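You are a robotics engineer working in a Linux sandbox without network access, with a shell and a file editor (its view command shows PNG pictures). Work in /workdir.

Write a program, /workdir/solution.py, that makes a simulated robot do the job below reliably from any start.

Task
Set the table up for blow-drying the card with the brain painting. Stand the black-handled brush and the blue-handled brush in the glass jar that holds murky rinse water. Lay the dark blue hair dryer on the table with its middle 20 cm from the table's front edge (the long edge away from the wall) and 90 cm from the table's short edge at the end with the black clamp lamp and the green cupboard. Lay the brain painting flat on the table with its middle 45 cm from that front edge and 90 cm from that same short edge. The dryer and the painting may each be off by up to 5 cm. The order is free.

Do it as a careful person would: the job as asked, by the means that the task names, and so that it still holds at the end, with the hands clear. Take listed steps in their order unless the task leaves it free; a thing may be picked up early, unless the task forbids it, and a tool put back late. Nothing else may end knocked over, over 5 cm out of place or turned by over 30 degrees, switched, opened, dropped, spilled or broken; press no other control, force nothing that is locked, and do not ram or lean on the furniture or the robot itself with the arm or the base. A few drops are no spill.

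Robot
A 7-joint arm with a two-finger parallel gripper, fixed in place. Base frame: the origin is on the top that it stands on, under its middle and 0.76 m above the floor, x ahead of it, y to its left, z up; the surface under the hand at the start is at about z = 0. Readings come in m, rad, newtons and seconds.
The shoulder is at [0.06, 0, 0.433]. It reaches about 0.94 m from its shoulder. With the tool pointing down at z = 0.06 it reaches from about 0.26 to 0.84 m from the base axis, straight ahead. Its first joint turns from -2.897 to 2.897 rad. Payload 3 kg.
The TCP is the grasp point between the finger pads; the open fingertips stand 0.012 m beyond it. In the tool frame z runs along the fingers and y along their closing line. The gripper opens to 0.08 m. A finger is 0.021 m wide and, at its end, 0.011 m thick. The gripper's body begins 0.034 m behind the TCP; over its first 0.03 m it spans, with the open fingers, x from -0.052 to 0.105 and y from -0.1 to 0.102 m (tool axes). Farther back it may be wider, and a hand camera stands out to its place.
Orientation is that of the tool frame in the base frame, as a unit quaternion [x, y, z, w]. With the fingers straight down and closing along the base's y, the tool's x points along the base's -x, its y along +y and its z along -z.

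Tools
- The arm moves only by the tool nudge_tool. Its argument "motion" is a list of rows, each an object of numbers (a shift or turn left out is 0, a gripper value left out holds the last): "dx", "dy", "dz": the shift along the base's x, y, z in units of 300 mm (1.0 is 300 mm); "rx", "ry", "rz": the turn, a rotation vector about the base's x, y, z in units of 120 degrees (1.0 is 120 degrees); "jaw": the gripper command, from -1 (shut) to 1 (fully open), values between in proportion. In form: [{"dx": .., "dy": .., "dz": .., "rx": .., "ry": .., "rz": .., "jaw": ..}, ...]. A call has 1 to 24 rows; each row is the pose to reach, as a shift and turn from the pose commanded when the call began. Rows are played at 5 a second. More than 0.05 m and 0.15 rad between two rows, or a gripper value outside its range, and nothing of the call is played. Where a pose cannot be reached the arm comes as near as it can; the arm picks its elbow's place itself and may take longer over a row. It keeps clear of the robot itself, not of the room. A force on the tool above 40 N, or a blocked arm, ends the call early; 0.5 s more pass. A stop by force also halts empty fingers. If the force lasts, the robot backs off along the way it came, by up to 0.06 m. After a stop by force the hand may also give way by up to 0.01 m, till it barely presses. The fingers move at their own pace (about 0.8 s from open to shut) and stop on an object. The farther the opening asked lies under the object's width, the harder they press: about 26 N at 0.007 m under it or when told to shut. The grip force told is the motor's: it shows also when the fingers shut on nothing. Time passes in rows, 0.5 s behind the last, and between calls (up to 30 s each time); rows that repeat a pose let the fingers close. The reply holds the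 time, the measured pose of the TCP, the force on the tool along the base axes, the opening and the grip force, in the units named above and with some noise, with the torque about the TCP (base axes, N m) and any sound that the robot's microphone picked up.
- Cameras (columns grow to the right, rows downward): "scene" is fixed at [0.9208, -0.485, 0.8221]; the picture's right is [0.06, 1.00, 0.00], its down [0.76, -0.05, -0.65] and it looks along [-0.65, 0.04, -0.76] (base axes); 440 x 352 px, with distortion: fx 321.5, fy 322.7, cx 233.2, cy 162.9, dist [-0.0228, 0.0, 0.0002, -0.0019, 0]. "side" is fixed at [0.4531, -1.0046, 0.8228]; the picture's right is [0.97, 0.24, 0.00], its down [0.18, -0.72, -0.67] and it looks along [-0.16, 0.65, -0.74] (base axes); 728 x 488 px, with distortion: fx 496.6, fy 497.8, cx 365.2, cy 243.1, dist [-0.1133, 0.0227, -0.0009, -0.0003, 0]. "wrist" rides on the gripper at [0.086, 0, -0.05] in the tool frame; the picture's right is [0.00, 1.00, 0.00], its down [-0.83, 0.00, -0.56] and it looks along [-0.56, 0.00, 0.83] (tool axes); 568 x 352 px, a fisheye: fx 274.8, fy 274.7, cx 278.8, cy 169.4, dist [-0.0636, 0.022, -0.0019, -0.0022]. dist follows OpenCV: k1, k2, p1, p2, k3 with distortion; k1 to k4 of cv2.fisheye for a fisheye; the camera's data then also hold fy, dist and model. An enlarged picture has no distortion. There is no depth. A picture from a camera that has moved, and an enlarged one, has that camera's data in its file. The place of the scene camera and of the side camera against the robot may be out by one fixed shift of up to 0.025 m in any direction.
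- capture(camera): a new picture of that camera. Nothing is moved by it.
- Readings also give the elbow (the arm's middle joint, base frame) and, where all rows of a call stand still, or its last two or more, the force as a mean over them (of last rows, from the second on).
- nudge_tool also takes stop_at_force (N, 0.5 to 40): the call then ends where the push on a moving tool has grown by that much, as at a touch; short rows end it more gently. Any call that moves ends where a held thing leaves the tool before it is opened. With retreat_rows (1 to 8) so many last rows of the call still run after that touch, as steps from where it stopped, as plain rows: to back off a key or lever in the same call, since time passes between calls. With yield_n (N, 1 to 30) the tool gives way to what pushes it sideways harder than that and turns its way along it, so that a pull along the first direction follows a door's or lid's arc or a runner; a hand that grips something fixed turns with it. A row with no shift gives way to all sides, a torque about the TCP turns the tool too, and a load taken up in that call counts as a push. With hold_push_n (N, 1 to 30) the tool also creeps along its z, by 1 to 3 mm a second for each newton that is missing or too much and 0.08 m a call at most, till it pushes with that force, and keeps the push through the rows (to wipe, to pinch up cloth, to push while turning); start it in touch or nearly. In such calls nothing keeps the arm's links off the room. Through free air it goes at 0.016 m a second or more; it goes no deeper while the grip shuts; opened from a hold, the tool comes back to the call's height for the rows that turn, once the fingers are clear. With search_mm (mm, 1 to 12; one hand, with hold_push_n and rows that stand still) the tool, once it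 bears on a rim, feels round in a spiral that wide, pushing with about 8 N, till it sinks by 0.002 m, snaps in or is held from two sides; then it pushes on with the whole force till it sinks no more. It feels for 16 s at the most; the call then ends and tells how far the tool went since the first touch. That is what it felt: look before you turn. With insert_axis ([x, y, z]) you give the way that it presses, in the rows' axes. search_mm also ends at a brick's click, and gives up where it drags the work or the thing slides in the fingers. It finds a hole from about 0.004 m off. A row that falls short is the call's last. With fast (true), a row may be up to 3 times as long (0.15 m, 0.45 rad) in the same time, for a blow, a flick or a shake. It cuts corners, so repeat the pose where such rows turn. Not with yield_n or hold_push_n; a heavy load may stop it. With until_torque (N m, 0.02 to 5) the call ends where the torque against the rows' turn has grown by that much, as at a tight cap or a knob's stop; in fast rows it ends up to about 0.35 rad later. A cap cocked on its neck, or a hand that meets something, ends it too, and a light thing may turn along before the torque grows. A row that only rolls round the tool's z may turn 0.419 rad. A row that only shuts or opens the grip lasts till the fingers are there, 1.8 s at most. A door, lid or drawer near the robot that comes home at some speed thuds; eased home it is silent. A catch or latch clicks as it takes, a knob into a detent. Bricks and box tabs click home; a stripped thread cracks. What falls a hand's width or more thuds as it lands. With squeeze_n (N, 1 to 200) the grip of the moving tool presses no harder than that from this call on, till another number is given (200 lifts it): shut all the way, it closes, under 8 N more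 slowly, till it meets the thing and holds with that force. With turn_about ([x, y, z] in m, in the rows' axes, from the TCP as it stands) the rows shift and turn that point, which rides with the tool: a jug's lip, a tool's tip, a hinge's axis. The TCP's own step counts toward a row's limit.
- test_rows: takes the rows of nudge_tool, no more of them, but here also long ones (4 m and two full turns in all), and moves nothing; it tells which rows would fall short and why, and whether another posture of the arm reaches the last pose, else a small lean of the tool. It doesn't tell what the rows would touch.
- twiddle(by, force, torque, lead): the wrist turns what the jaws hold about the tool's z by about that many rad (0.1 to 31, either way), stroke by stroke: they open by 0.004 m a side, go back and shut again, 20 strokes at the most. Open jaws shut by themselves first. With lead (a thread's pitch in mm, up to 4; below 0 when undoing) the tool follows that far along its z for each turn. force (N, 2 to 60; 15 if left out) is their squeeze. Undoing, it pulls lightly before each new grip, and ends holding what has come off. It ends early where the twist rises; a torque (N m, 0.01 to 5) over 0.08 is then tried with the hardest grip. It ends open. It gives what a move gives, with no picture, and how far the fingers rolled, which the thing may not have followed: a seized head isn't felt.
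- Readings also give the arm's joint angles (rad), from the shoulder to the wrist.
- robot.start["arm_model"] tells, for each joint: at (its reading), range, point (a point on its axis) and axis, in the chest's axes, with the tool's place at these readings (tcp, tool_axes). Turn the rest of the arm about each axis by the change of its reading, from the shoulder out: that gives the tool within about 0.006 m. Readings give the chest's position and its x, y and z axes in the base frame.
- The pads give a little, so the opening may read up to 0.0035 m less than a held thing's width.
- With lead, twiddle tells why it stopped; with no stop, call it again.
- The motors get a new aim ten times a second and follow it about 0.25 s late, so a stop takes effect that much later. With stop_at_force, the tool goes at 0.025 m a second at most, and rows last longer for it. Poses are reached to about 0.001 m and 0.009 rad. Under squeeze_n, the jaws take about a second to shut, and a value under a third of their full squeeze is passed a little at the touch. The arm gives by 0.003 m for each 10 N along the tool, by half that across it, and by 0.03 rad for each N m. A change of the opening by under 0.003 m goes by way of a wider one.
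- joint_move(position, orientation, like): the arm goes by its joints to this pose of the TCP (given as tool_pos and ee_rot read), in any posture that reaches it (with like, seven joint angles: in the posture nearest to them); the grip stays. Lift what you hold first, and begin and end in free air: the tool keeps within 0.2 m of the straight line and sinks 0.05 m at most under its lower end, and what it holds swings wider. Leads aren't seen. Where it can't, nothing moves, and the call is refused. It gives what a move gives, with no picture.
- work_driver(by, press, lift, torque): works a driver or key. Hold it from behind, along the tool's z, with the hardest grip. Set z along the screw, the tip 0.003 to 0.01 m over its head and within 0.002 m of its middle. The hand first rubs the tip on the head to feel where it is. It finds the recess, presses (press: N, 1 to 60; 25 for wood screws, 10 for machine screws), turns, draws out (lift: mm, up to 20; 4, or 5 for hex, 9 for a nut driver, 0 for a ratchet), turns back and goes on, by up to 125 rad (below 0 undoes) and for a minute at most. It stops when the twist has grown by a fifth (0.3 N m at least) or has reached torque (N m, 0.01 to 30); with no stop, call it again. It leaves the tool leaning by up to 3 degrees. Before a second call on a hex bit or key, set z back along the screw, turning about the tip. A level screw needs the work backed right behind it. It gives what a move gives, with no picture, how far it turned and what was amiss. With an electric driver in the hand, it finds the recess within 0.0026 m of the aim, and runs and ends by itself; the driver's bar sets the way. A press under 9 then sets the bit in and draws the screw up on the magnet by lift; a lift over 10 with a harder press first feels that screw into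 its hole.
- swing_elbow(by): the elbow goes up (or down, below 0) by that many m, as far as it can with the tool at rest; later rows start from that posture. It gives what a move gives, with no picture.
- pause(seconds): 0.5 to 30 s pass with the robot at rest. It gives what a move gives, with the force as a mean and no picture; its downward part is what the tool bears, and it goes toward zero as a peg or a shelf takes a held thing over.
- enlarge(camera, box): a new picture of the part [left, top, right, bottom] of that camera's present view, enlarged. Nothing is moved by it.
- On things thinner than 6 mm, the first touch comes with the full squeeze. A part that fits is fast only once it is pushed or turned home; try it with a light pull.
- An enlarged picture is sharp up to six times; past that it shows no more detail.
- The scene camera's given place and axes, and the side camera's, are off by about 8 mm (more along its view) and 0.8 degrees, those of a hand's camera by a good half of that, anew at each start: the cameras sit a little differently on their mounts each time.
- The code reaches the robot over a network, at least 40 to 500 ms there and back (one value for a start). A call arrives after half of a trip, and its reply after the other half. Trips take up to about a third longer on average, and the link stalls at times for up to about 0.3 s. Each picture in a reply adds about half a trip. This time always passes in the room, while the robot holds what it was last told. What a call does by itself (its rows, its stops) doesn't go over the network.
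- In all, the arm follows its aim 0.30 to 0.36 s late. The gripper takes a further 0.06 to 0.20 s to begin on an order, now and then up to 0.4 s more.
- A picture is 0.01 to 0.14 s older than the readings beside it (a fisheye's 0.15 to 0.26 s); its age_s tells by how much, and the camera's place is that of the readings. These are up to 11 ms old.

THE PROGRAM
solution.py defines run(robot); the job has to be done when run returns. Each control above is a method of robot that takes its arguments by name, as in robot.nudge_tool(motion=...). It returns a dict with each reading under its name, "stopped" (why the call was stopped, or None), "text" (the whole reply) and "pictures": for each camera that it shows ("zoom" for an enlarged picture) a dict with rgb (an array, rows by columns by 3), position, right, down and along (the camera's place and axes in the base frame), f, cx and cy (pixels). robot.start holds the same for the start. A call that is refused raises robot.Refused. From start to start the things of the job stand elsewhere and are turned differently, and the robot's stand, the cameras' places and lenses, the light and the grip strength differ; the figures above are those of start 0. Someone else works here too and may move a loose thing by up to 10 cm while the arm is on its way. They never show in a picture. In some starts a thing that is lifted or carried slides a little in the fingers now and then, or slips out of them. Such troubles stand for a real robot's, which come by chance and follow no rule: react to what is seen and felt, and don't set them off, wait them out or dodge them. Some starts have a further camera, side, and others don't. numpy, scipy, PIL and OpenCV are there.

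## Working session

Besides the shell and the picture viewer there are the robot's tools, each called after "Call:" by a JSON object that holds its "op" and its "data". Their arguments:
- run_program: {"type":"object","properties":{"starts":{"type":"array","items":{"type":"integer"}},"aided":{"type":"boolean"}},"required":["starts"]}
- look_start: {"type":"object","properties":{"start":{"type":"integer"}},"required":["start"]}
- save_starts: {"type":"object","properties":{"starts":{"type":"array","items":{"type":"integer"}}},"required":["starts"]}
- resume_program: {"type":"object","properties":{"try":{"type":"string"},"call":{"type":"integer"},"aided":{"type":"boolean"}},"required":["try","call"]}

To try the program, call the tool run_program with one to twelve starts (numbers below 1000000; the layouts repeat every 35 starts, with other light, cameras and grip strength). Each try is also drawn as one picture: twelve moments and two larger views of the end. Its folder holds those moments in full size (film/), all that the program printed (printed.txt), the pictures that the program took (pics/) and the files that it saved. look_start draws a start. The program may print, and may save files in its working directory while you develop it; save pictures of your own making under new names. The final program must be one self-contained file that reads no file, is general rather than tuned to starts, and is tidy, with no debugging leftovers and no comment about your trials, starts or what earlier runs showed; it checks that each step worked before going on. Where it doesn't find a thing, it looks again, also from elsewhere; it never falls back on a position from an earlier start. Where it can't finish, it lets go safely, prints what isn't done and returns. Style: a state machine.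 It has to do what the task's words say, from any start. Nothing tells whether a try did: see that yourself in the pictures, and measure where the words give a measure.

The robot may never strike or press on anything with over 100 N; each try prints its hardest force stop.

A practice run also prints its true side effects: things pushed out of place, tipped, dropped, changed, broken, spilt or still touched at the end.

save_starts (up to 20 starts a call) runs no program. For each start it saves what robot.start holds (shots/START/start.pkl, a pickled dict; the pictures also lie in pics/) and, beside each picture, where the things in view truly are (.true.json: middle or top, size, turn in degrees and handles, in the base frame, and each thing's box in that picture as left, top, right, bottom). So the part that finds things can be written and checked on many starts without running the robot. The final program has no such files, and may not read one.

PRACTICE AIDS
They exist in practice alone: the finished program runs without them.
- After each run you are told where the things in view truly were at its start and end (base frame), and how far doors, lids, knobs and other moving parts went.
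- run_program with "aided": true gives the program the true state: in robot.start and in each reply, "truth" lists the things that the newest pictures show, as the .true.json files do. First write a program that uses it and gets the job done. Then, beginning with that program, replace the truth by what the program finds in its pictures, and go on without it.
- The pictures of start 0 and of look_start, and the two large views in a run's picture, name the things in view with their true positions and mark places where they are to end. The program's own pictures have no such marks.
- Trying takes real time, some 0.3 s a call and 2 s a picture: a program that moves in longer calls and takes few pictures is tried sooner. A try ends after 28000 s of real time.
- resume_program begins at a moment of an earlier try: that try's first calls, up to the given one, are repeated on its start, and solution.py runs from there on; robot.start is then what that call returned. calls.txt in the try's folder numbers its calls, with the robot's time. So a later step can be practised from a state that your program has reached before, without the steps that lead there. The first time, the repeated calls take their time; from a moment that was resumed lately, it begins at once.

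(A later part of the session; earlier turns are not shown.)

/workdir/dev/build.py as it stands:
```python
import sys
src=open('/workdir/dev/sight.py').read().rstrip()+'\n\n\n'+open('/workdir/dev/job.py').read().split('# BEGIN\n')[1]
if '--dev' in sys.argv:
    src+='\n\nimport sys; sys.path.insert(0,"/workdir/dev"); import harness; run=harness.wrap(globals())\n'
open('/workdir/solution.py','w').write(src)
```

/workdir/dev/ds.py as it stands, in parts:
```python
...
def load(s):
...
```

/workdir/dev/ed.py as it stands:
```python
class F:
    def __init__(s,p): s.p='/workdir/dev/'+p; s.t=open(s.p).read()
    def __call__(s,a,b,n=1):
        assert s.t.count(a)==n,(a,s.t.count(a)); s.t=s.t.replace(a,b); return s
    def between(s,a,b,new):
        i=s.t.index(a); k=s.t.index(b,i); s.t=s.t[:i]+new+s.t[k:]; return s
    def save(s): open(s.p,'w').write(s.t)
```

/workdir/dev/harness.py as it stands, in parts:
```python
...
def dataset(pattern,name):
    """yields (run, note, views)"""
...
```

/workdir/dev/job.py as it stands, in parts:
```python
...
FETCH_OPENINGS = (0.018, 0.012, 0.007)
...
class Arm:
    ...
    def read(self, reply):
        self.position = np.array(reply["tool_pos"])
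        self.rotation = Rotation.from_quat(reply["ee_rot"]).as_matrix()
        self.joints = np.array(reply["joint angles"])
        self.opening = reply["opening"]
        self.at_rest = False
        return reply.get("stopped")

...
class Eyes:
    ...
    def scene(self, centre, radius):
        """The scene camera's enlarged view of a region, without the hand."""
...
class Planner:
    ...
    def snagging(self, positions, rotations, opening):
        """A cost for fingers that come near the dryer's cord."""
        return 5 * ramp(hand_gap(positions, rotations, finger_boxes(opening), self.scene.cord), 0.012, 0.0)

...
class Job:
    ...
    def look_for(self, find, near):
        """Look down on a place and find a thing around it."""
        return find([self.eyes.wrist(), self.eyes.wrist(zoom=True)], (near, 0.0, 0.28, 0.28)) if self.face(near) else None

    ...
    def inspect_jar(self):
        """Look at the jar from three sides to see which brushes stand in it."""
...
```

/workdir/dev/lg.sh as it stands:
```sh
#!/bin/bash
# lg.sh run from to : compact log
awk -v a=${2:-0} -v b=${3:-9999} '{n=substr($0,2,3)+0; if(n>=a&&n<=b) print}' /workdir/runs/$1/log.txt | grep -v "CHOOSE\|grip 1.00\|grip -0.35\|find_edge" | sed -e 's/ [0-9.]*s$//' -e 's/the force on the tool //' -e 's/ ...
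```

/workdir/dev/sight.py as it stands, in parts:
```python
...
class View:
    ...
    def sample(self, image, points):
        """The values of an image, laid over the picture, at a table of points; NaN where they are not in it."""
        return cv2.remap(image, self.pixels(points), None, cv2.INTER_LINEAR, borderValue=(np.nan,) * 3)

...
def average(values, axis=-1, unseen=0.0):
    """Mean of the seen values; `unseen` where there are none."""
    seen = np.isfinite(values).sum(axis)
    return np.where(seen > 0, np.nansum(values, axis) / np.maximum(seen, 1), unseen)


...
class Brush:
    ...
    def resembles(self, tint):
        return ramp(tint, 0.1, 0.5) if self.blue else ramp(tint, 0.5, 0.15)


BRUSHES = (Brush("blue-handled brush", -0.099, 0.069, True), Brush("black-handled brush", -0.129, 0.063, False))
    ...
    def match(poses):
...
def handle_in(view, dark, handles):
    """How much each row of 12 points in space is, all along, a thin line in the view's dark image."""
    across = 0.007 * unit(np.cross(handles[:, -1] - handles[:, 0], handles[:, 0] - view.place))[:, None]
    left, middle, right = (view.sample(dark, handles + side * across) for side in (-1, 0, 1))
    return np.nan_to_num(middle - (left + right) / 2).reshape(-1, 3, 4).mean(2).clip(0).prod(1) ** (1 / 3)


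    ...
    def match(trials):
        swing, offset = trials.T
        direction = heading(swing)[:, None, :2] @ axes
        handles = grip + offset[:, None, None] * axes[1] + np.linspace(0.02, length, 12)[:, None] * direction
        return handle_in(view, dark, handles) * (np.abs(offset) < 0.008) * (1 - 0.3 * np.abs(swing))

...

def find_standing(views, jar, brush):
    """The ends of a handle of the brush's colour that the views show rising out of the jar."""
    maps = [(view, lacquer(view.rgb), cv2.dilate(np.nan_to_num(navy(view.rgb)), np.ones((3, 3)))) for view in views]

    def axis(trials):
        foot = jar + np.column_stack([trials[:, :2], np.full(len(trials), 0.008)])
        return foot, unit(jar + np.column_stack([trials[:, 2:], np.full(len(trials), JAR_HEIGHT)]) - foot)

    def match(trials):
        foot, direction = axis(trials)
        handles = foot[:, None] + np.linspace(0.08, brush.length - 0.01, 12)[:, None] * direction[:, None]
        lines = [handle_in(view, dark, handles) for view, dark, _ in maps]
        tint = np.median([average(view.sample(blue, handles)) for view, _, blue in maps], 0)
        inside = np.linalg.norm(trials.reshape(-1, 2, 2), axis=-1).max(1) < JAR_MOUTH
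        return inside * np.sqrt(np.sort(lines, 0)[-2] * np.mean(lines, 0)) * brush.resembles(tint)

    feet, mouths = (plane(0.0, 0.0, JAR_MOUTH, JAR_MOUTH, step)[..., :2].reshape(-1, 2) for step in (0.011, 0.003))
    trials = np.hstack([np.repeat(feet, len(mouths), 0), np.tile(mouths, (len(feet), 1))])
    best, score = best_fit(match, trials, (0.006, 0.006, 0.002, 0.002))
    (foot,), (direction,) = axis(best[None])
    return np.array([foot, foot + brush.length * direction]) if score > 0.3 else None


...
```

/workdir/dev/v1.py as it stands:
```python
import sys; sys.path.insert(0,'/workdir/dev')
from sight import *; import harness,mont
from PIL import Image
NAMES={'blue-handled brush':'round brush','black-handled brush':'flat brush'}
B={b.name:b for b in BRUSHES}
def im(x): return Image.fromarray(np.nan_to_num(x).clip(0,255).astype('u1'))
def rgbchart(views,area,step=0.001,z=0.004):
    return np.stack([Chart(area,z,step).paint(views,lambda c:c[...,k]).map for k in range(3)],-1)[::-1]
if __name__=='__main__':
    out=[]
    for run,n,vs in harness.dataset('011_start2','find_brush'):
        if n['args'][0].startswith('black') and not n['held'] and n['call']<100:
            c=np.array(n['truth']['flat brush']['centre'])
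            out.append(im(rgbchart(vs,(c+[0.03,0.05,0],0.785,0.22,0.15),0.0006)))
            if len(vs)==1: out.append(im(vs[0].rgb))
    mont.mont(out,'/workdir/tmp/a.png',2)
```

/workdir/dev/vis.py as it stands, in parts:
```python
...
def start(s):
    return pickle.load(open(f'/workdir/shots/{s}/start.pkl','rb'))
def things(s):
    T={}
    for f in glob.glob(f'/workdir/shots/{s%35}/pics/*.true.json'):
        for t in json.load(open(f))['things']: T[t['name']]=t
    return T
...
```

View /workdir/tmp/a.png

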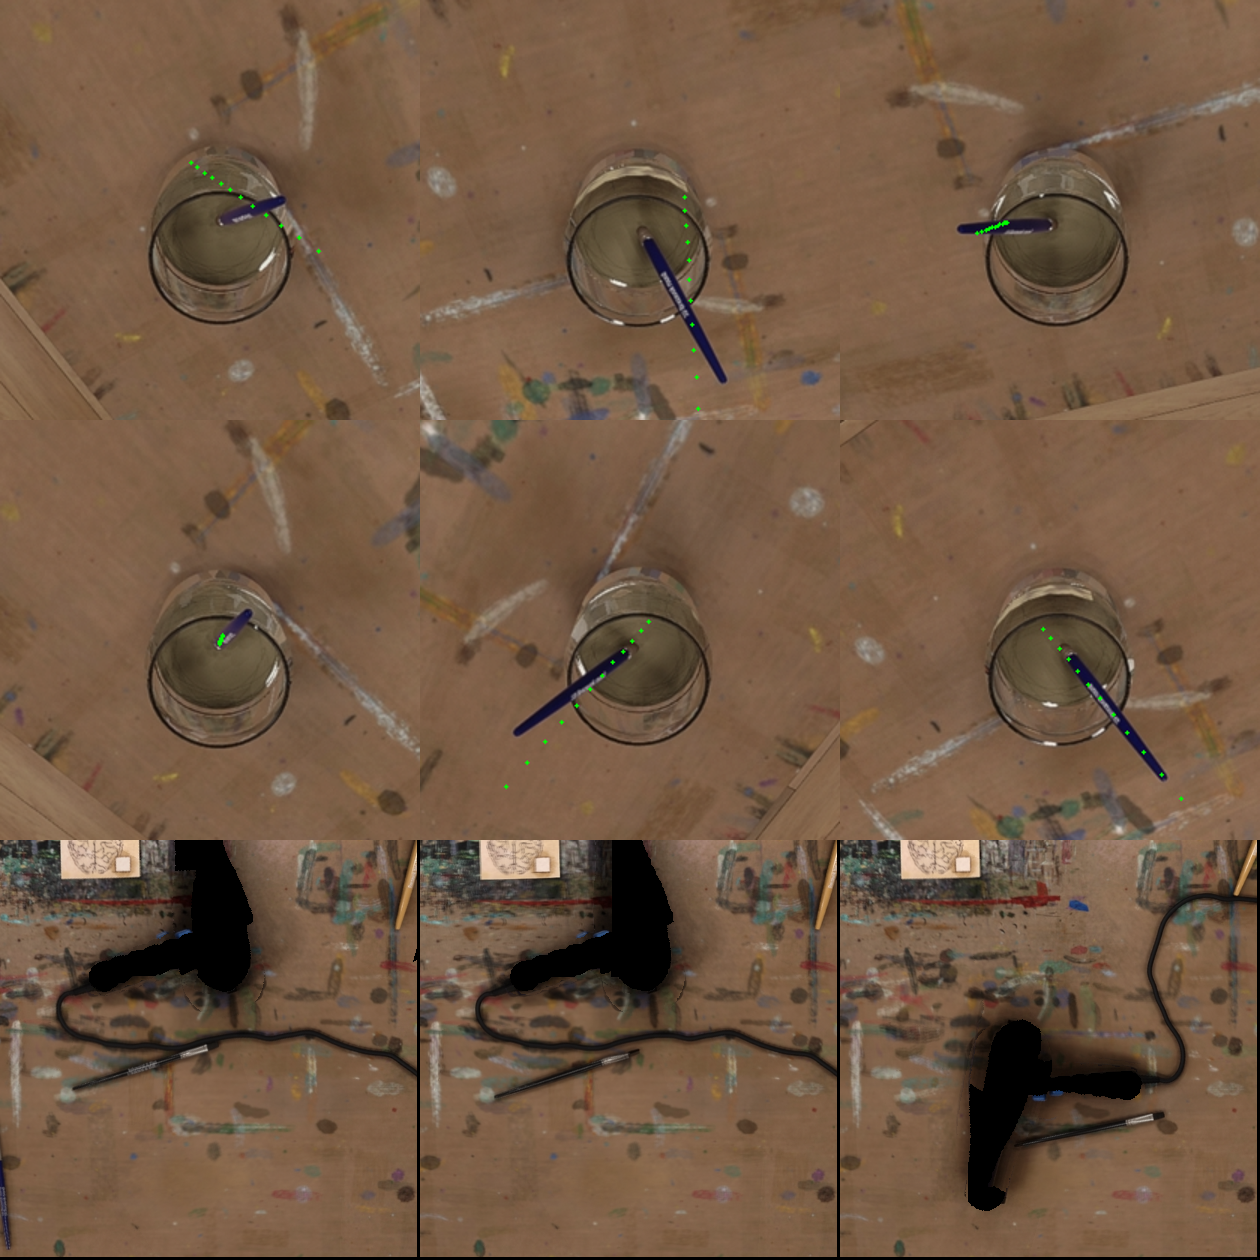

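```bash
cd /workdir; for s in 9 15; do dev/lg.sh 016_start$s 100 | grep -A9 "GRASP_DRYER \[" | grep -v "card\|jar\|standing"; done; dev/lg.sh 016_start12 60 240 | grep -v "card\|dryer 1\|jar 1[0-9]\|jar 3\|stop: row\|0.00 NONE"; dev/lg.sh 016_start14 60 130 | grep "brush\|PRINT\|stop"; grep -h "standing" runs/016_*/log.txt | grep -v "0.00" | awk '{for(i=1;i<=NF;i++) if($i=="score") print $(i-2),$(i+1),($(i+2)=="NONE")}' | sort -k1,1 -k2,2n | awk '{printf "%s%s%s ", substr($1,1,3),$2,($3?"N":"")}'
```

```text
[134 207] GRASP_DRYER [19 39]
[138 216] dryer 1 0.52 err [ 1 -2 -1]
[141 226] grip -1.00 -> 0.0705
[141 226] PRINT GRASP_DRYER: the fingers have not closed on the dryer's waist
[141 226] RECOVER 
[145 234] SURVEY 
[175 269] dryer 10 0.49 err [-5 15 4]
--
[188 291] GRASP_DRYER [19 39]
[192 300] dryer 1 0.52 err [ 1 -1 -1]
[195 311] grip -1.00 -> 0.0688
[196 313] LAY_DRYER 
[200 322] stop: row 7: changed by as much as [0.319, -0.6564, 0.0441] [-0.2, -0.4, -3.0]
[202 326] SURVEY 
[234 364] dryer 10 0.66 err [ 2 3 -1]
[148 278] GRASP_DRYER [24 39]
[152 288] dryer 1 0.60 err [-1 0 -1]
[155 300] grip -1.00 -> 0.0625
[156 302] LAY_DRYER 
[158 307] stop: row 6: the held thing left the tool; the commanded [0.3803, -0.6342, 0.0952] [0.6, -0.9, -0.8]
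[158 307] PRINT LAY_DRYER: a motion ended early (stopped in row 6: the held thing left the tool; the commanded pose is now the measured one)
[158 307] RECOVER 
[162 317] SURVEY 
[188 353] dryer 10 0.59 err [-3 7 0]
--
[201 377] GRASP_DRYER [24 36]
[205 387] dryer 1 0.63 err [-1 0 -2]
[208 400] grip -1.00 -> 0.0658
[209 402] LAY_DRYER 
[213 413] stop: row 7: changed by as much as [0.3262, -0.6412, 0.045] [0.2, -0.5, -2.1]
[215 417] SURVEY 
[243 458] dryer 10 0.64 err [-1 0 -2]
[ 68 91] brush blue- 5 0.94 err [ 0 -4 0]
[ 68 91] brush black 5 0.74 err [-1 2 1]
[ 68 91] GRASP_BRUSH blue [1. 0.175 0. 0.045]
[ 72 106] brush blue- 1 0.99 err [ 0 -3 1]
[ 77 119] grip -1.00 -> 0.0053
[ 78 122] STAND_BRUSH blue 
[ 79 125] stop: ing left the tool; the commanded pose is now the me [0.1453, -0.4534, 0.2057] [0.1, -0.1, 0.4]
[ 79 125] PRINT STAND_BRUSH: a motion ended early (the held thing left the tool; the commanded pose is now the measured one)
[ 79 125] RECOVER 
[ 81 128] SURVEY 
[120 177] brush blue- 5 0.83 err [ 0 -1 0]
[120 177] brush black 5 0.72 err [0 2 1]
[120 177] GRASP_BRUSH blue [1. 0.175 0. 0.036]
[126 196] brush blue- 1 1.00 err [-1 -3 0]
[131 210] grip -1.00 -> 0.0048
[132 213] STAND_BRUSH blue 
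[138 223] jar 1 0.75 err [ 4 -1]
[138 223] held 1.00 swing 0 true-believed [4. 0. 1.] open 0.0047
[141 230] jar 1 0.62 err [3 0]
[158 255] standing blue- 3 0.99 err [0 0 2]
[158 255] standing black 3 0.35 err [-329 216 94]
[158 255] GRASP_BRUSH black [0. 0.175 0. 0.045]
[163 265] brush black 1 0.66 err [-2 1 -1]
[168 279] grip -1.00 -> 0.0003
[168 279] PRINT GRASP_BRUSH: the fingers have not closed on the black
[168 279] RECOVER 
[172 288] SURVEY 
[209 335] standing blue- 3 1.00 err [-1 2 2]
[209 335] standing black 3 0.27 NONE 
[209 335] brush black 5 0.77 err [-1 2 0]
[209 335] GRASP_BRUSH black [0. 0.175 0. 0.045]
[214 348] brush black 1 0.69 err [ 1 -2 0]
[219 362] grip -1.00 -> 0.0048
[220 365] STAND_BRUSH black 
[226 372] jar 1 0.62 err [ 4 -1]
[226 372] held 1.00 swing 0 true-believed [ 2. -0. 1.] open 0.0048
[229 380] jar 1 0.44 err [3 0]
[ 68 98] brush blue- 5 0.94 err [-1 0 0]
[ 68 98] brush black 5 0.55 err [-2 1 0]
[ 73 114] brush blue- 1 1.00 err [ 0 -3 0]
[ 77 127] stop: row 8: changed by as much as [0.2057, -0.6856, 0.0138] [1.3, -0.4, 0.8]
[ 78 129] PRINT GRASP_BRUSH: the fingers have not closed on the blue
[120 195] brush blue- 5 0.97 err [-1 -1 -1]
[120 195] brush black 5 0.50 err [-1 1 0]
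[124 213] brush blue- 1 1.00 err [ 0 0 -1]
[128 226] stop: row 9: changed by as much as [0.2375, -0.7274, 0.0122] [0.9, -1.0, 0.7]
bla0.07N bla0.10N bla0.11N bla0.11N bla0.13N bla0.14N bla0.16N bla0.20N bla0.25N bla0.27N bla0.27N bla0.28N bla0.29N bla0.30N bla0.32 bla0.35 bla0.39 bla0.43 bla0.60 bla0.60 bla0.67 bla0.68 bla0.69 bla0.72 bla0.72 bla0.73 bla0.74 bla0.74 bla0.75 bla0.75 bla0.75 bla0.76 bla0.76 bla0.76 bla0.79 bla0.79 bla0.80 bla0.81 bla0.81 bla0.87 bla0.97 bla0.99 bla0.99 blu0.66 blu0.68 blu0.71 blu0.73 blu0.75 blu0.78 blu0.78 blu0.78 blu0.78 blu0.79 blu0.79 blu0.79 blu0.80 blu0.83 blu0.84 blu0.85 blu0.85 blu0.86 blu0.90 blu0.91 blu0.95 blu0.98 blu0.98 blu0.98 blu0.99 blu0.99 blu0.99 blu0.99 blu0.99 blu0.99 blu0.99 blu0.99 blu0.99 blu1.00 blu1.00 blu1.00 blu1.00 
```

```bash
cd /workdir/dev; python3 - <<'EOF'
import pickle,glob,re,numpy as np
rows=[]
for f in sorted(glob.glob('/workdir/runs/01[456]*/rec.pkl')):
    d=pickle.load(open(f,'rb')); log=open(f.replace('rec.pkl','log.txt')).read()
    errs={(int(m[0]),int(m[1])):np.array(m[2].split(),float) for m in re.findall(r'\[ *(\d+) +\d+\] +find_dryer +(\d+) score [\d.]+ +err \[([^\]]*)\]',log)}
    for n in d['notes']:
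        if n['name']=='find_dryer' and (n['call'],len(n['views'])) in errs and len(n['views'])>1:
            e=errs[n['call'],len(n['views'])]; y=np.radians(n['truth']['hair dryer']['yaw'])
            rows.append((len(n['views']),e[0]*np.cos(y)+e[1]*np.sin(y),-e[0]*np.sin(y)+e[1]*np.cos(y),e[2]))
r=np.array(rows); r=r[np.abs(r[:,2])<50]
for k in (r[:,0]==2,r[:,0]>2): print(k.sum(),np.round(np.percentile(r[k][:,1:],[0,10,50,90,100],axis=0).T))
EOF
grep -h -A12 "GRASP_DRYER  \[" ../runs/01[456]*/log.txt | grep "grip -1" | awk '{printf "%s ",$NF}'; python3 -c "
import json;d=json.load(open('/workdir/shots/0/pics/000_scene.true.json')) if False else None" ; ls ../shots/0 ../shots/0/pics; python3 -c "
import sys; sys.path.insert(0,'.'); import vis; print(vis.things(0)['hair dryer'])"
```

```text
11 [[-5. -4.  1.  3.  3.]
 [-2. -0.  1.  2.  3.]
 [-2. -2. -1. -1.  0.]]
79 [[-2. -1.  2.  7. 16.]
 [-7. -1.  1.  3.  4.]
 [-3. -2. -1.  1.  4.]]
0.0623 0.0640 0.0656 0.0617 0.0579 0.0636 0.0610 0.0636 0.0674 0.0684 0.0617 0.0618 0.0639 0.0619 0.0643 0.0625 0.0625 0.0658 0.0632 0.0621 0.0705 0.0688 ../shots/0:
pics
start.pkl

../shots/0/pics:
000_scene.json
000_scene.png
000_scene.true.json
000_side.json
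000_side.png
000_side.true.json
000_wrist.json
000_wrist.png
000_wrist.true.json
{'name': 'hair dryer', 'centre': [0.492, -0.438, 0.046], 'size': [0.217, 0.234, 0.092], 'yaw': 66.0, 'tilt': 0, 'foot_top_z': [0.0, 0.092], 'handles': [[0.546, -0.393, 0.023]], 'box': [207, 187, 286, 283]}
```

```bash
cd /workdir/dev; python3 - <<'EOF'
from ed import F
s=F('sight.py')
s('''        lines = [handle_in(view, dark, handles) for view, dark, _ in maps]
''','''        lines = [handle_in(view, dark, handles) for view, dark, _ in maps]
        whole = np.min([average(view.sample(dark, handles)) for view, dark, _ in maps], 0)
''')
s('''return inside * np.sqrt(np.sort(lines, 0)[-2] * np.mean(lines, 0)) * brush.resembles(tint)''','''return inside * whole ** 2 * np.mean(lines, 0) * brush.resembles(tint)''')
s('that the views show rising','that all views show rising')
s.save()
j=F('job.py')
j('''        found = {brush: find_standing(views, scene.jar.place, brush) for brush in BRUSHES}
''','''        found = {brush: find_standing(views, scene.jar.place, brush) for brush in BRUSHES if brush not in scene.lying}
''')
j('self.scene.cord), 0.012, 0.0)','self.scene.cord), 0.006, 0.0)')
j('''            (0.0, -0.015, 0.03, -0.05))
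''','''            (0.0, -0.015, 0.03, -0.045, brush.butt + 0.04))
''')
j('''        costs = (draw_costs[draw.astype(int)] + 2 * np.abs(tilt) + 5 * np.abs(roll) + 30 * np.abs(along)
                 + sum(self.snagging(position, rotations, FETCH_OPENINGS[0]) for position in track))
''','''        costs = (draw_costs[draw.astype(int)] + 2 * np.abs(tilt) + np.abs(roll) * (8 + 400 * np.abs(along))
                 + 15 * np.abs(along) + 3 * (np.abs(roll) > PINCH_ROLL) + self.snagging(grasps, rotations, FETCH_OPENINGS[0]))
''')
j('abs(roll) < np.radians(15)','abs(roll) < PINCH_ROLL')
j('''FETCH_OPENINGS = (0.018, 0.012, 0.007)
''','''FETCH_OPENINGS = (0.018, 0.012, 0.007)
PINCH_ROLL = np.radians(15)
''')
j('0.05 < arm.opening < 0.07:','0.05 < arm.opening < 0.075:')
j('''        if scene.jar:
            self.inspect_jar()
        for view in close:
''','''        if scene.dryer:
            scene.dryer = self.look_for(find_dryer, scene.dryer.place) or scene.dryer
        if scene.jar:
            self.inspect_jar()
        for view in close:
''')
j.save()
EOF
cat > s1.py <<'EOF'
# margins of find_standing
from v1 import *
import sight
bf=sight.best_fit; got=[]
def best_fit(*a):
    r=bf(*a); got.append(r[1]); return r
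sight.best_fit=best_fit
res={}
for pat in sys.argv[1:]:
  for r,n,vs in harness.dataset(pat,'find_standing'):
    b=B[n['args'][0]]; t=n['truth'].get(NAMES[b.name])
    if not t: continue
    st=t['centre'][2]>0.05; other=[n['truth'].get(NAMES[o.name]) for o in BRUSHES if o is not b][0]
    if not st and not(other and other['centre'][2]>0.05): continue
    sight.find_standing(vs,n['area'],b)
    res.setdefault((b.name[:5],st),[]).append((round(float(got[-1]),2),r[4:].replace('start','s')+':%d'%n['call']))
for k,v in sorted(res.items()): print(k,len(v),sorted(v,reverse=not k[1])[:6])
EOF
(python3 s1.py '016*[6891]' > ../tmp/s1a.txt &  python3 s1.py '016*[2345]' '015*' > ../tmp/s1b.txt; wait); cat ../tmp/s1?.txt
```

```text
('black', False) 9 [(0.06, 's11:410'), (0.06, 's11:259'), (0.05, 's11:360'), (0.04, 's11:211'), (0.03, 's9:100'), (0.03, 's8:103')]
('black', True) 10 [(0.7, 's8:136'), (0.75, 's8:187'), (0.76, 's9:245'), (0.77, 's8:235'), (0.77, 's9:188'), (0.77, 's9:297')]
('blue-', True) 19 [(0.72, 's8:136'), (0.78, 's8:187'), (0.78, 's8:235'), (0.78, 's9:297'), (0.8, 's9:134'), (0.8, 's9:188')]
('black', False) 8 [(0.07, 's13:103'), (0.06, 's12:158'), (0.05, 's14:155'), (0.04, 's15:105'), (0.03, 's12:209'), (0.02, 's55:106')]
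('black', True) 32 [(0.45, 's38:258'), (0.48, 's38:367'), (0.5, 's38:419'), (0.58, 's65:293'), (0.59, 's15:313'), (0.61, 's15:148')]
('blue-', False) 6 [(0.0, 's65:203'), (0.0, 's65:155'), (0.0, 's65:102'), (0.0, 's38:223'), (0.0, 's38:161'), (0.0, 's38:104')]
('blue-', True) 34 [(0.37, 's55:141'), (0.63, 's15:148'), (0.67, 's15:201'), (0.67, 's15:313'), (0.7, 's15:259'), (0.7, 's38:312')]
```

```bash
cd /workdir; sed -i 's/if score > 0.3 else None/if score > 0.2 else None/' dev/sight.py; python3 dev/build.py --dev; cat > dev/chk.py <<'EOF'
# summary of a run: prints and weak detections
import sys,glob,re
for f in sorted(glob.glob('/workdir/runs/%s_*/log.txt'%sys.argv[1]),key=lambda f:int(re.findall(r'start(\d+)',f)[0])):
    t=open(f).read(); st=re.findall(r'\] ([A-Z_]+) ',t); ab={'FIND_TABLE':'T','SURVEY':'S','FETCH_BRUSH':'F','GRASP_BRUSH':'g','STAND_BRUSH':'b','GRASP_DRYER':'d','LAY_DRYER':'l','SLIDE_CARD':'c','RECOVER':'!'}
    odd=[]
    for l in t.splitlines():
        m=re.match(r'\[ *(\d+) +\d+\] +find_(\w+) +(\S*) +(\d+) score ([\d.]+) +(NONE)? *(?:err \[([^\]]*)\])?',l)
        if m:
            n,k,b,v,s,none,e=m.groups(); s=float(s); e=max(abs(float(x)) for x in e.split()) if e else 0
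            if k=='standing': bad=0.1<s<0.35 or e>30
            elif k=='dryer': bad=int(v)>1 and(none or e>12)
            elif k=='edge': bad=none
            else: bad=none or e>8 or s<{'brush':0.48,'jar':0.36,'card':0.5}[k]
            if bad: odd.append('%s:%s%s%s=%.2f%s'%(n,k,b[:3],v,s,'N' if none else '/%d'%e))
        m=re.search(r'table err \[([^\]]*)\]',l)
        if m and max(abs(float(x)) for x in m[1].split())>6: odd.append(m[0])
        if 'passed its limit' in l and 'stop:' in l or 'Traceback' in l: odd.append(l[:4]+'SPIKE/TB')
        m=re.search(r'\[ *(\d+).*find_held score ([\d.]+) (None|swing (-?\d+))',l)
        if m and (m[3]=='None' or abs(int(m[4]))>3): odd.append('%s:held %s'%(m[1],m[3]))
    print(f.split('/')[-2][4:],''.join(ab.get(s,'') for s in st),' '.join(odd))
EOF
python3 dev/chk.py 016
```

```text
start6 TSgbgbdlScS 101:standingbla3=0.43/204
start8 TSgbgbdlScS 67:standingbla3=0.11N 103:standingbla3=0.30N
start9 TSgbgbd!SdlScS 54:dryer10=0.49/16 66:standingbla3=0.14N 175:dryer10=0.49/15
start11 TSg!SgbF!SdlSScS 156:standingbla3=0.29N 211:standingbla3=0.28N 259:standingbla3=0.32/333 313:standingbla3=0.27N 313:brushbla5=0.39N 360:standingbla3=0.72/371 410:standingbla3=0.72/371
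start12 TSgb!Sgbg!SgbdlScS 158:standingbla3=0.35/329 209:standingbla3=0.27N
start13 TSgbgbdlScS 68:standingbla3=0.11N 103:standingbla3=0.20N
start14 TSg!SgbgbdlScS 68:standingbla3=0.16N 120:standingbla3=0.13N 155:standingbla3=0.39/145 158:brushbla1=0.41N
start15 TSgbgbdl!SdlScS 105:standingbla3=0.25N 123:held swing -23
```

Call:
{"op": "run_program", "data": {"starts": [46,16,17,18,19,21,24,25,26], "aided": true}}

```text
start 46: the program ran to its end; ended at 580 s after 313 calls; force stops 0; side effects: none; picture: runs/017_start46/film.png
truly, at the start (base frame, m): flat brush middle [0.39, -0.564, 0.004], turned -28.0 degrees; rinse water jar middle [0.052, -0.39, 0.053], turned 49.0 degrees; round brush middle [0.128, -0.597, 0.004], turned 52.0 degrees; hair dryer middle [0.533, -0.433, 0.046], turned -124.0 degrees; work table front strip top [0.265, -0.654, 0.0], turned -45.0 degrees; brain painting middle [0.553, -0.32, 0.001]; paint-stained table middle top [0.439, -0.368, 0.0], turned -45.0 degrees; black lamp head middle [0.442, -0.039, 0.422], turned to -0.0 degrees (shut -25.0, open 40.0); white lamp head middle [0.846, -0.311, 0.442], turned to -0.0 degrees (shut -25.0, open 40.0); sap green paint pan middle [0.552, -0.161, 0.008], turned -43.0 degrees; burnt sienna paint pan middle [0.57, -0.178, 0.008], turned -43.0 degrees; violet paint pan middle [0.534, -0.144, 0.008], turned -43.0 degrees; lamp black paint pan middle [0.588, -0.195, 0.008], turned -43.0 degrees; speckled paint box middle [0.561, -0.165, 0.009], turned -43.0 degrees; indigo paint pan middle [0.516, -0.128, 0.008], turned -43.0 degrees; crimson paint pan middle [0.576, -0.135, 0.008], turned -43.0 degrees
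truly, at the end (base frame, m): flat brush middle [0.037, -0.381, 0.088], turned -18.0 degrees; rinse water jar middle [0.052, -0.39, 0.053], turned 49.0 degrees; round brush middle [0.059, -0.409, 0.083], turned 109.0 degrees; hair dryer middle [0.391, -0.677, 0.046], turned 21.0 degrees; work table front strip top [0.265, -0.654, 0.0], turned -45.0 degrees; brain painting middle [0.567, -0.493, 0.001]; paint-stained table middle top [0.439, -0.368, 0.0], turned -45.0 degrees
truly, parts that move: black lamp head turns from -25 (shut) to 40 (open) degrees: -0 at the start, -0 to -0 on the way, -0 at the end; white lamp head turns from -25 (shut) to 40 (open) degrees: -0 at the start, -0 to -0 on the way, -0 at the end; dryer heat switch slides from 0 (shut) to 16 (open) mm: 16 at the start, 16 to 16 on the way, 16 at the end; dryer speed switch slides from 0 (shut) to 16 (open) mm: -0 at the start, -0 to -0 on the way, -0 at the end; cool shot button slides from 0 (shut) to 4 (open) mm: -0 at the start, -0 to -0 on the way, -0 at the end; dryer filter lid turns from 0 (shut) to 110 (open) degrees: -0 at the start, -0 to -0 on the way, -0 at the end
Done.

start 16: the program ran to its end; ended at 418 s after 250 calls; force stops 0; side effects: none; picture: runs/017_start16/film.png
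truly, at the start (base frame, m): flat brush middle [0.309, 0.131, 0.004], turned -88.0 degrees; rinse water jar middle [0.241, -0.193, 0.053], turned 45.0 degrees; round brush middle [0.52, 0.175, 0.004], turned 45.0 degrees; hair dryer middle [0.502, 0.363, 0.046], turned 145.0 degrees; work table front strip top [0.513, 0.124, 0.0], turned 45.0 degrees; brain painting middle [0.178, 0.412, 0.001]; paint-stained table middle top [0.226, 0.297, 0.0], turned 45.0 degrees
truly, at the end (base frame, m): flat brush middle [0.215, -0.191, 0.096], turned 21.0 degrees; rinse water jar middle [0.241, -0.193, 0.053], turned 45.0 degrees; round brush middle [0.22, -0.199, 0.085], turned 11.0 degrees; hair dryer middle [0.536, 0.251, 0.046], turned 142.0 degrees; work table front strip top [0.513, 0.124, 0.0], turned 45.0 degrees; brain painting middle [0.357, 0.424, 0.001]; paint-stained table middle top [0.226, 0.297, 0.0], turned 45.0 degrees
truly, parts that move: dryer speed switch slides from 0 (shut) to 16 (open) mm: -0 at the start, -0 to -0 on the way, -0 at the end; dryer heat switch slides from 0 (shut) to 16 (open) mm: 16 at the start, 16 to 16 on the way, 16 at the end; dryer filter lid turns from 0 (shut) to 110 (open) degrees: -0 at the start, -0 to -0 on the way, -0 at the end; cool shot button slides from 0 (shut) to 4 (open) mm: -0 at the start, -0 to -0 on the way, -0 at the end; white lamp head turns from -25 (shut) to 40 (open) degrees: -0 at the start, -0 to -0 on the way, -0 at the end; black lamp head turns from -25 (shut) to 40 (open) degrees: -0 at the start, -0 to -0 on the way, -0 at the end
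Done.

start 17: the program ran to its end; ended at 530 s after 326 calls; force stops 0; side effects: none; picture: runs/017_start17/film.png
truly, at the start (base frame, m): flat brush middle [0.405, -0.312, 0.004], turned 73.0 degrees; rinse water jar middle [0.028, -0.449, 0.053], turned 140.0 degrees; round brush middle [0.268, -0.543, 0.004], turned 153.0 degrees; hair dryer middle [0.585, -0.715, 0.046], turned 47.0 degrees; work table front strip top [0.265, -0.654, 0.0], turned -45.0 degrees; brain painting middle [0.553, -0.32, 0.001]; paint-stained table middle top [0.439, -0.368, 0.0], turned -45.0 degrees; black lamp head middle [0.442, -0.039, 0.422], turned to -0.0 degrees (shut -25.0, open 40.0); white lamp head middle [0.846, -0.311, 0.442], turned to -0.0 degrees (shut -25.0, open 40.0); bottle cap middle [0.781, -0.067, 0.099], turned -44.0 degrees; bottle cap middle [0.728, -0.014, 0.099], turned -30.0 degrees; bottle cap middle [0.675, 0.039, 0.099], turned -30.0 degrees; red oxide paint bottle middle [0.781, -0.067, 0.052], turned -44.0 degrees; black paint bottle middle [0.728, -0.014, 0.052], turned -30.0 degrees; grey paint pan middle [0.612, -0.168, 0.008], turned -43.0 degrees; speckled paint box lid middle [0.636, -0.083, 0.009], turned to 180.0 degrees (shut 0.0, open 180.0)
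truly, at the end (base frame, m): flat brush middle [0.045, -0.453, 0.087], turned -164.0 degrees; rinse water jar middle [0.028, -0.449, 0.053], turned 140.0 degrees; round brush middle [0.046, -0.445, 0.082], turned -167.0 degrees; hair dryer middle [0.393, -0.683, 0.046], turned 22.0 degrees; work table front strip top [0.265, -0.654, 0.0], turned -45.0 degrees; brain painting middle [0.564, -0.496, 0.001]; paint-stained table middle top [0.439, -0.368, 0.0], turned -45.0 degrees
truly, parts that move: black lamp head turns from -25 (shut) to 40 (open) degrees: -0 at the start, -0 to -0 on the way, -0 at the end; white lamp head turns from -25 (shut) to 40 (open) degrees: -0 at the start, -0 to -0 on the way, -0 at the end; speckled paint box lid turns from 0 (shut) to 180 (open) degrees: 180 at the start, 180 to 180 on the way, 180 at the end; dryer filter lid turns from 0 (shut) to 110 (open) degrees: -0 at the start, -0 to -0 on the way, -0 at the end; cool shot button slides from 0 (shut) to 4 (open) mm: -0 at the start, -0 to -0 on the way, -0 at the end; dryer speed switch slides from 0 (shut) to 16 (open) mm: -0 at the start, -0 to -0 on the way, -0 at the end; dryer heat switch slides from 0 (shut) to 16 (open) mm: 16 at the start, 16 to 16 on the way, 16 at the end
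GRASP_BRUSH: the fingers have not closed on the blue-handled brush
Done.

start 18: the program ran to its end; ended at 396 s after 248 calls; force stops 0; side effects: none; picture: runs/017_start18/film.png
truly, at the start (base frame, m): flat brush middle [0.355, -0.385, 0.004], turned -155.0 degrees; rinse water jar middle [0.125, -0.405, 0.053], turned -8.0 degrees; round brush middle [0.438, -0.776, 0.004], turned -77.0 degrees; hair dryer middle [0.569, -0.516, 0.046], turned -37.0 degrees; work table front strip top [0.265, -0.654, 0.0], turned -45.0 degrees; brain painting middle [0.553, -0.32, 0.001]; paint-stained table middle top [0.438, -0.368, 0.0], turned -45.0 degrees; black lamp head middle [0.442, -0.039, 0.422], turned to -0.0 degrees (shut -25.0, open 40.0); bottle cap middle [0.728, -0.014, 0.099], turned -30.0 degrees; bottle cap middle [0.781, -0.067, 0.099], turned -44.0 degrees; white lamp head middle [0.846, -0.311, 0.442], turned to -0.0 degrees (shut -25.0, open 40.0); bottle cap middle [0.675, 0.039, 0.099], turned -30.0 degrees; black paint bottle middle [0.728, -0.014, 0.052], turned -30.0 degrees; red oxide paint bottle middle [0.781, -0.067, 0.052], turned -44.0 degrees; teal paint bottle middle [0.675, 0.039, 0.052], turned -30.0 degrees; speckled paint box lid middle [0.636, -0.083, 0.009], turned to 180.0 degrees (shut 0.0, open 180.0)
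truly, at the end (base frame, m): flat brush middle [0.118, -0.389, 0.087], turned -43.0 degrees; rinse water jar middle [0.125, -0.405, 0.053], turned -8.0 degrees; round brush middle [0.11, -0.392, 0.083], turned -40.0 degrees; hair dryer middle [0.396, -0.675, 0.046], turned 21.0 degrees; work table front strip top [0.265, -0.654, 0.0], turned -45.0 degrees; brain painting middle [0.563, -0.494, 0.001]; paint-stained table middle top [0.438, -0.368, 0.0], turned -45.0 degrees
truly, parts that move: black lamp head turns from -25 (shut) to 40 (open) degrees: -0 at the start, -0 to -0 on the way, -0 at the end; white lamp head turns from -25 (shut) to 40 (open) degrees: -0 at the start, -0 to -0 on the way, -0 at the end; speckled paint box lid turns from 0 (shut) to 180 (open) degrees: 180 at the start, 180 to 180 on the way, 180 at the end; dryer speed switch slides from 0 (shut) to 16 (open) mm: -0 at the start, -0 to -0 on the way, -0 at the end; dryer heat switch slides from 0 (shut) to 16 (open) mm: 16 at the start, 16 to 16 on the way, 16 at the end; cool shot button slides from 0 (shut) to 4 (open) mm: -0 at the start, -0 to -0 on the way, -0 at the end; dryer filter lid turns from 0 (shut) to 110 (open) degrees: -0 at the start, -0 to -0 on the way, -0 at the end
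Done.

start 19: the program ran to its end; ended at 421 s after 247 calls; force stops 0; side effects: none; picture: runs/017_start19/film.png
truly, at the start (base frame, m): flat brush middle [0.28, 0.286, 0.004], turned -126.0 degrees; rinse water jar middle [0.278, -0.199, 0.053], turned 97.0 degrees; round brush middle [0.595, 0.109, 0.004], turned 56.0 degrees; hair dryer middle [0.449, 0.458, 0.046], turned -40.0 degrees; work table front strip top [0.513, 0.124, 0.0], turned 45.0 degrees; brain painting middle [0.179, 0.412, 0.001]; paint-stained table middle top [0.226, 0.297, 0.0], turned 45.0 degrees; dryer filter lid middle [0.581, 0.44, 0.047], turned to -0.0 degrees (shut 0.0, open 110.0)
truly, at the end (base frame, m): flat brush middle [0.26, -0.198, 0.088], turned 25.0 degrees; rinse water jar middle [0.278, -0.199, 0.053], turned 97.0 degrees; round brush middle [0.261, -0.206, 0.082], turned 21.0 degrees; hair dryer middle [0.538, 0.247, 0.047], turned 113.0 degrees; work table front strip top [0.513, 0.124, 0.0], turned 45.0 degrees; brain painting middle [0.354, 0.422, 0.001]; paint-stained table middle top [0.226, 0.297, 0.0], turned 45.0 degrees
truly, parts that move: dryer filter lid turns from 0 (shut) to 110 (open) degrees: -0 at the start, -0 to -0 on the way, -0 at the end; dryer heat switch slides from 0 (shut) to 16 (open) mm: 16 at the start, 16 to 16 on the way, 16 at the end; dryer speed switch slides from 0 (shut) to 16 (open) mm: -0 at the start, -0 to -0 on the way, -0 at the end; cool shot button slides from 0 (shut) to 4 (open) mm: -0 at the start, -0 to -0 on the way, -0 at the end; white lamp head turns from -25 (shut) to 40 (open) degrees: -0 at the start, -0 to -0 on the way, -0 at the end; black lamp head turns from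 -25 (shut) to 40 (open) degrees: -0 at the start, -0 to -0 on the way, -0 at the end
Done.

start 21: the program ran to its end; ended at 560 s after 345 calls; force stops 0; side effects: none; picture: runs/017_start21/film.png
truly, at the start (base frame, m): flat brush middle [0.39, 0.209, 0.004], turned -145.0 degrees; rinse water jar middle [0.412, -0.058, 0.053], turned -83.0 degrees; round brush middle [0.564, 0.055, 0.004], turned 82.0 degrees; hair dryer middle [0.223, 0.288, 0.046], turned 38.0 degrees; work table front strip top [0.513, 0.124, 0.0], turned 45.0 degrees; brain painting middle [0.178, 0.412, 0.001]; black lamp head middle [-0.102, 0.301, 0.422], turned to -0.0 degrees (shut -25.0, open 40.0); white lamp head middle [0.17, 0.704, 0.442], turned to -0.0 degrees (shut -25.0, open 40.0); viridian paint pan middle [0.086, 0.482, 0.008], turned 47.0 degrees; dryer filter lid middle [0.268, 0.413, 0.047], turned to -0.0 degrees (shut 0.0, open 110.0); lamp black paint pan middle [0.053, 0.447, 0.008], turned 47.0 degrees; olive green paint pan middle [0.103, 0.5, 0.008], turned 47.0 degrees; burnt sienna paint pan middle [0.037, 0.429, 0.008], turned 47.0 degrees; turquoise paint pan middle [0.061, 0.506, 0.008], turned 47.0 degrees; yellow ochre paint pan middle [0.12, 0.518, 0.008], turned 47.0 degrees; grey paint pan middle [0.027, 0.471, 0.008], turned 47.0 degrees
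truly, at the end (base frame, m): flat brush middle [0.405, -0.043, 0.087], turned -52.0 degrees; rinse water jar middle [0.412, -0.058, 0.053], turned -83.0 degrees; round brush middle [0.399, -0.048, 0.08], turned -41.0 degrees; hair dryer middle [0.539, 0.25, 0.046], turned 97.0 degrees; work table front strip top [0.513, 0.124, 0.0], turned 45.0 degrees; brain painting middle [0.353, 0.427, 0.001]; paint-stained table middle top [0.226, 0.297, 0.0], turned 45.0 degrees; cool shot button middle [0.523, 0.279, 0.031], slid to -0.0 (shut 0.0, open 0.004)
truly, parts that move: black lamp head turns from -25 (shut) to 40 (open) degrees: -0 at the start, -0 to -0 on the way, -0 at the end; white lamp head turns from -25 (shut) to 40 (open) degrees: -0 at the start, -0 to -0 on the way, -0 at the end; dryer filter lid turns from 0 (shut) to 110 (open) degrees: -0 at the start, -0 to -0 on the way, -0 at the end; dryer heat switch slides from 0 (shut) to 16 (open) mm: 16 at the start, 16 to 16 on the way, 16 at the end; dryer speed switch slides from 0 (shut) to 16 (open) mm: -0 at the start, -0 to -0 on the way, -0 at the end; cool shot button slides from 0 (shut) to 4 (open) mm: -0 at the start, -0 to -0 on the way, -0 at the end
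GRASP_BRUSH: the hand met something on its way
Done.

start 24: the program ran to its end; ended at 410 s after 257 calls; force stops 0; side effects: none; picture: runs/017_start24/film.png
truly, at the start (base frame, m): flat brush middle [0.348, -0.506, 0.004], turned -127.0 degrees; rinse water jar middle [0.194, -0.472, 0.053], turned 67.0 degrees; round brush middle [0.351, -0.631, 0.004], turned 58.0 degrees; hair dryer middle [0.622, -0.512, 0.046], turned -138.0 degrees; work table front strip top [0.265, -0.654, 0.0], turned -45.0 degrees; brain painting middle [0.553, -0.32, 0.001]; paint-stained table middle top [0.439, -0.368, 0.0], turned -45.0 degrees; black lamp head middle [0.442, -0.039, 0.422], turned to -0.0 degrees (shut -25.0, open 40.0)
truly, at the end (base frame, m): flat brush middle [0.178, -0.452, 0.097], turned -25.0 degrees; rinse water jar middle [0.194, -0.472, 0.053], turned 67.0 degrees; round brush middle [0.175, -0.459, 0.085], turned -35.0 degrees; hair dryer middle [0.387, -0.678, 0.046], turned -24.0 degrees; work table front strip top [0.265, -0.654, 0.0], turned -45.0 degrees; brain painting middle [0.565, -0.495, 0.001]; paint-stained table middle top [0.439, -0.368, 0.0], turned -45.0 degrees; cool shot button middle [0.421, -0.679, 0.031], slid to -0.0 (shut 0.0, open 0.004); dryer speed switch middle [0.431, -0.712, 0.045], slid to -0.0 (shut 0.0, open 0.016); dryer heat switch middle [0.427, -0.731, 0.041], slid to 0.016 (shut 0.0, open 0.016); dryer filter lid middle [0.518, -0.659, 0.047], turned to -0.0 degrees (shut 0.0, open 110.0)
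truly, parts that move: black lamp head turns from -25 (shut) to 40 (open) degrees: -0 at the start, -0 to -0 on the way, -0 at the end; dryer heat switch slides from 0 (shut) to 16 (open) mm: 16 at the start, 16 to 16 on the way, 16 at the end; dryer speed switch slides from 0 (shut) to 16 (open) mm: -0 at the start, -0 to -0 on the way, -0 at the end; dryer filter lid turns from 0 (shut) to 110 (open) degrees: -0 at the start, -0 to -0 on the way, -0 at the end; white lamp head turns from -25 (shut) to 40 (open) degrees: -0 at the start, -0 to -0 on the way, -0 at the end; cool shot button slides from 0 (shut) to 4 (open) mm: -0 at the start, -0 to -0 on the way, -0 at the end
Done.

start 25: the program ran to its end; ended at 1274 s after 684 calls; force stops 0; side effects: none; picture: runs/017_start25/film.png
truly, at the start (base frame, m): flat brush middle [0.231, -0.364, 0.004], turned 55.0 degrees; rinse water jar middle [0.089, -0.576, 0.053], turned 43.0 degrees; round brush middle [0.386, -0.789, 0.004], turned -65.0 degrees; hair dryer middle [0.555, -0.525, 0.046], turned 131.0 degrees; work table front strip top [0.265, -0.654, 0.0], turned -45.0 degrees; brain painting middle [0.553, -0.32, 0.001]; paint-stained table middle top [0.439, -0.368, 0.0], turned -45.0 degrees
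truly, at the end (base frame, m): flat brush middle [0.098, -0.592, 0.088], turned 152.0 degrees; rinse water jar middle [0.089, -0.576, 0.053], turned 43.0 degrees; round brush middle [0.105, -0.586, 0.082], turned 147.0 degrees; hair dryer middle [0.396, -0.676, 0.046], turned 52.0 degrees; work table front strip top [0.265, -0.654, 0.0], turned -45.0 degrees; brain painting middle [0.57, -0.493, 0.001]; paint-stained table middle top [0.439, -0.368, 0.0], turned -45.0 degrees; dryer filter lid middle [0.41, -0.543, 0.047], turned to -0.0 degrees (shut 0.0, open 110.0); cool shot button middle [0.405, -0.643, 0.031], slid to -0.0 (shut 0.0, open 0.004); dryer speed switch middle [0.44, -0.641, 0.045], slid to -0.0 (shut 0.0, open 0.016); dryer heat switch middle [0.458, -0.65, 0.041], slid to 0.016 (shut 0.0, open 0.016)
truly, parts that move: dryer filter lid turns from 0 (shut) to 110 (open) degrees: -0 at the start, -0 to -0 on the way, -0 at the end; dryer speed switch slides from 0 (shut) to 16 (open) mm: -0 at the start, -0 to -0 on the way, -0 at the end; cool shot button slides from 0 (shut) to 4 (open) mm: -0 at the start, -0 to -0 on the way, -0 at the end; dryer heat switch slides from 0 (shut) to 16 (open) mm: 16 at the start, 16 to 16 on the way, 16 at the end; black lamp head turns from -25 (shut) to 40 (open) degrees: -0 at the start, -0 to -0 on the way, -0 at the end; white lamp head turns from -25 (shut) to 40 (open) degrees: -0 at the start, -0 to -0 on the way, -0 at the end
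Done.

start 26: the program ran to its end; ended at 459 s after 293 calls; force stops 0; side effects: none; picture: runs/017_start26/film.png
truly, at the start (base frame, m): flat brush middle [0.296, 0.206, 0.004], turned 158.0 degrees; rinse water jar middle [0.33, -0.015, 0.053], turned 71.0 degrees; round brush middle [0.569, 0.124, 0.004], turned -98.0 degrees; hair dryer middle [0.624, 0.433, 0.046], turned 79.0 degrees; work table front strip top [0.513, 0.124, 0.0], turned 45.0 degrees; brain painting middle [0.179, 0.412, 0.001]; paint-stained table middle top [0.226, 0.297, 0.0], turned 45.0 degrees
truly, at the end (base frame, m): flat brush middle [0.309, -0.002, 0.095], turned -60.0 degrees; rinse water jar middle [0.33, -0.015, 0.053], turned 71.0 degrees; round brush middle [0.327, -0.003, 0.077], turned -39.0 degrees; hair dryer middle [0.539, 0.251, 0.046], turned 113.0 degrees; work table front strip top [0.513, 0.124, 0.0], turned 45.0 degrees; brain painting middle [0.355, 0.424, 0.001]; paint-stained table middle top [0.226, 0.297, 0.0], turned 45.0 degrees; cool shot button middle [0.515, 0.275, 0.031], slid to -0.0 (shut 0.0, open 0.004); dryer filter lid middle [0.43, 0.327, 0.047], turned to -0.0 degrees (shut 0.0, open 110.0); dryer speed switch middle [0.53, 0.306, 0.045], slid to -0.0 (shut 0.0, open 0.016)
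truly, parts that move: cool shot button slides from 0 (shut) to 4 (open) mm: -0 at the start, -0 to -0 on the way, -0 at the end; dryer speed switch slides from 0 (shut) to 16 (open) mm: -0 at the start, -0 to -0 on the way, -0 at the end; dryer heat switch slides from 0 (shut) to 16 (open) mm: 16 at the start, 16 to 16 on the way, 16 at the end; dryer filter lid turns from 0 (shut) to 110 (open) degrees: -0 at the start, -0 to -0 on the way, -0 at the end; white lamp head turns from -25 (shut) to 40 (open) degrees: -0 at the start, -0 to -0 on the way, -0 at the end; black lamp head turns from -25 (shut) to 40 (open) degrees: -0 at the start, -0 to -0 on the way, -0 at the end
GRASP_BRUSH: the fingers have not closed on the blue-handled brush
Done.
```

```bash
cd /workdir; python3 dev/chk.py 017; dev/lg.sh 017_start25 60 | grep "FETCH\|GRASP\|brush b.* 5 " | head -40; dev/lg.sh 017_start21 60 200 | grep -v "card\|dryer\|jar\|standing" | head -30
```

```text
start16 TSgbgbdlScS 
start17 TSg!SgbgbdlScS 
start18 TSgbgbdlScS 
start19 TSgbgbdlScS 102:brushbla1=0.47/2
start21 TSgbg!SFgbdlScS 46:card10=0.53/15 132:card10=0.51/16 191:card10=0.51/27
start24 TSgbgbdlScS 
start25 TSgbgbdlSdlSdlSdlSdlSdlSdlSdlSdlScS 
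start26 TSg!SgbgbdlScS 
start46 TSgbFgbdlScS 87:held swing -6
[ 71 110] brush blue- 5 0.89 err [-1 2 0]
[ 71 110] brush black 5 0.85 err [0 2 0]
[ 71 110] GRASP_BRUSH blue [0. 0.175 0. 0.036]
[106 191] GRASP_BRUSH black [0. 0.175 0. 0.045]
[140 261] GRASP_DRYER [ 5 39]
[195 364] GRASP_DRYER [24 39]
[249 466] GRASP_DRYER [24 39]
[303 567] GRASP_DRYER [24 39]
[358 668] GRASP_DRYER [24 39]
[413 772] GRASP_DRYER [24 39]
[468 874] GRASP_DRYER [24 39]
[523 975] GRASP_DRYER [24 39]
[578 1078] GRASP_DRYER [24 39]
[ 62 81] brush blue- 5 0.91 err [2 1 0]
[ 62 81] brush black 5 0.79 err [ 2 3 -1]
[ 62 81] GRASP_BRUSH blue [0. 0.175 0. 0.045]
[ 65 96] brush blue- 1 0.97 err [0 1 0]
[ 69 109] stop: row 8: changed by as much as [0.559, 0.0164, 0.0137] [-0.7, -0.3, 1.1]
[ 70 110] grip -1.00 -> 0.0054
[ 71 113] STAND_BRUSH blue 
[ 77 121] held 1.00 swing -0 true-believed [ 2. -0. 1.] open 0.0054
[ 96 151] GRASP_BRUSH black [0. 0.175 0. 0.045]
[ 99 157] brush black 1 0.64 err [-2 -1 0]
[103 168] stop: row 4: changed by as much as [0.4321, 0.2388, 0.0185] [0.3, 0.4, 0.9]
[104 170] stop: row 3: changed by as much as [0.4321, 0.2388, 0.0185] [0.4, -0.7, 0.5]
[104 170] PRINT GRASP_BRUSH: the hand met something on its way
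[104 170] RECOVER 
[108 178] SURVEY 
[148 230] brush black 5 0.72 err [-2 2 -1]
[148 230] FETCH_BRUSH black [1. 0. 0. 0. 0.]
[151 242] brush black 1 0.80 err [0 1 0]
[153 246] grip -0.55 -> 0.0187
[155 255] stop: row 7: changed by as much as [0.3628, 0.1913, 0.012] [0.4, 0.2, -0.3]
[156 256] grip -0.70 -> 0.0125
[157 257] stop: row 2: changed by as much as [0.3628, 0.1912, 0.012] [0.1, 0.0, 0.3]
[158 259] grip -0.82 -> 0.0072
[159 260] stop: row 3: changed by as much as [0.3628, 0.1912, 0.012] [0.4, 0.6, 0.7]
[160 261] grip -0.93 -> 0.0066
[163 267] grip -0.70 -> 0.0126
```

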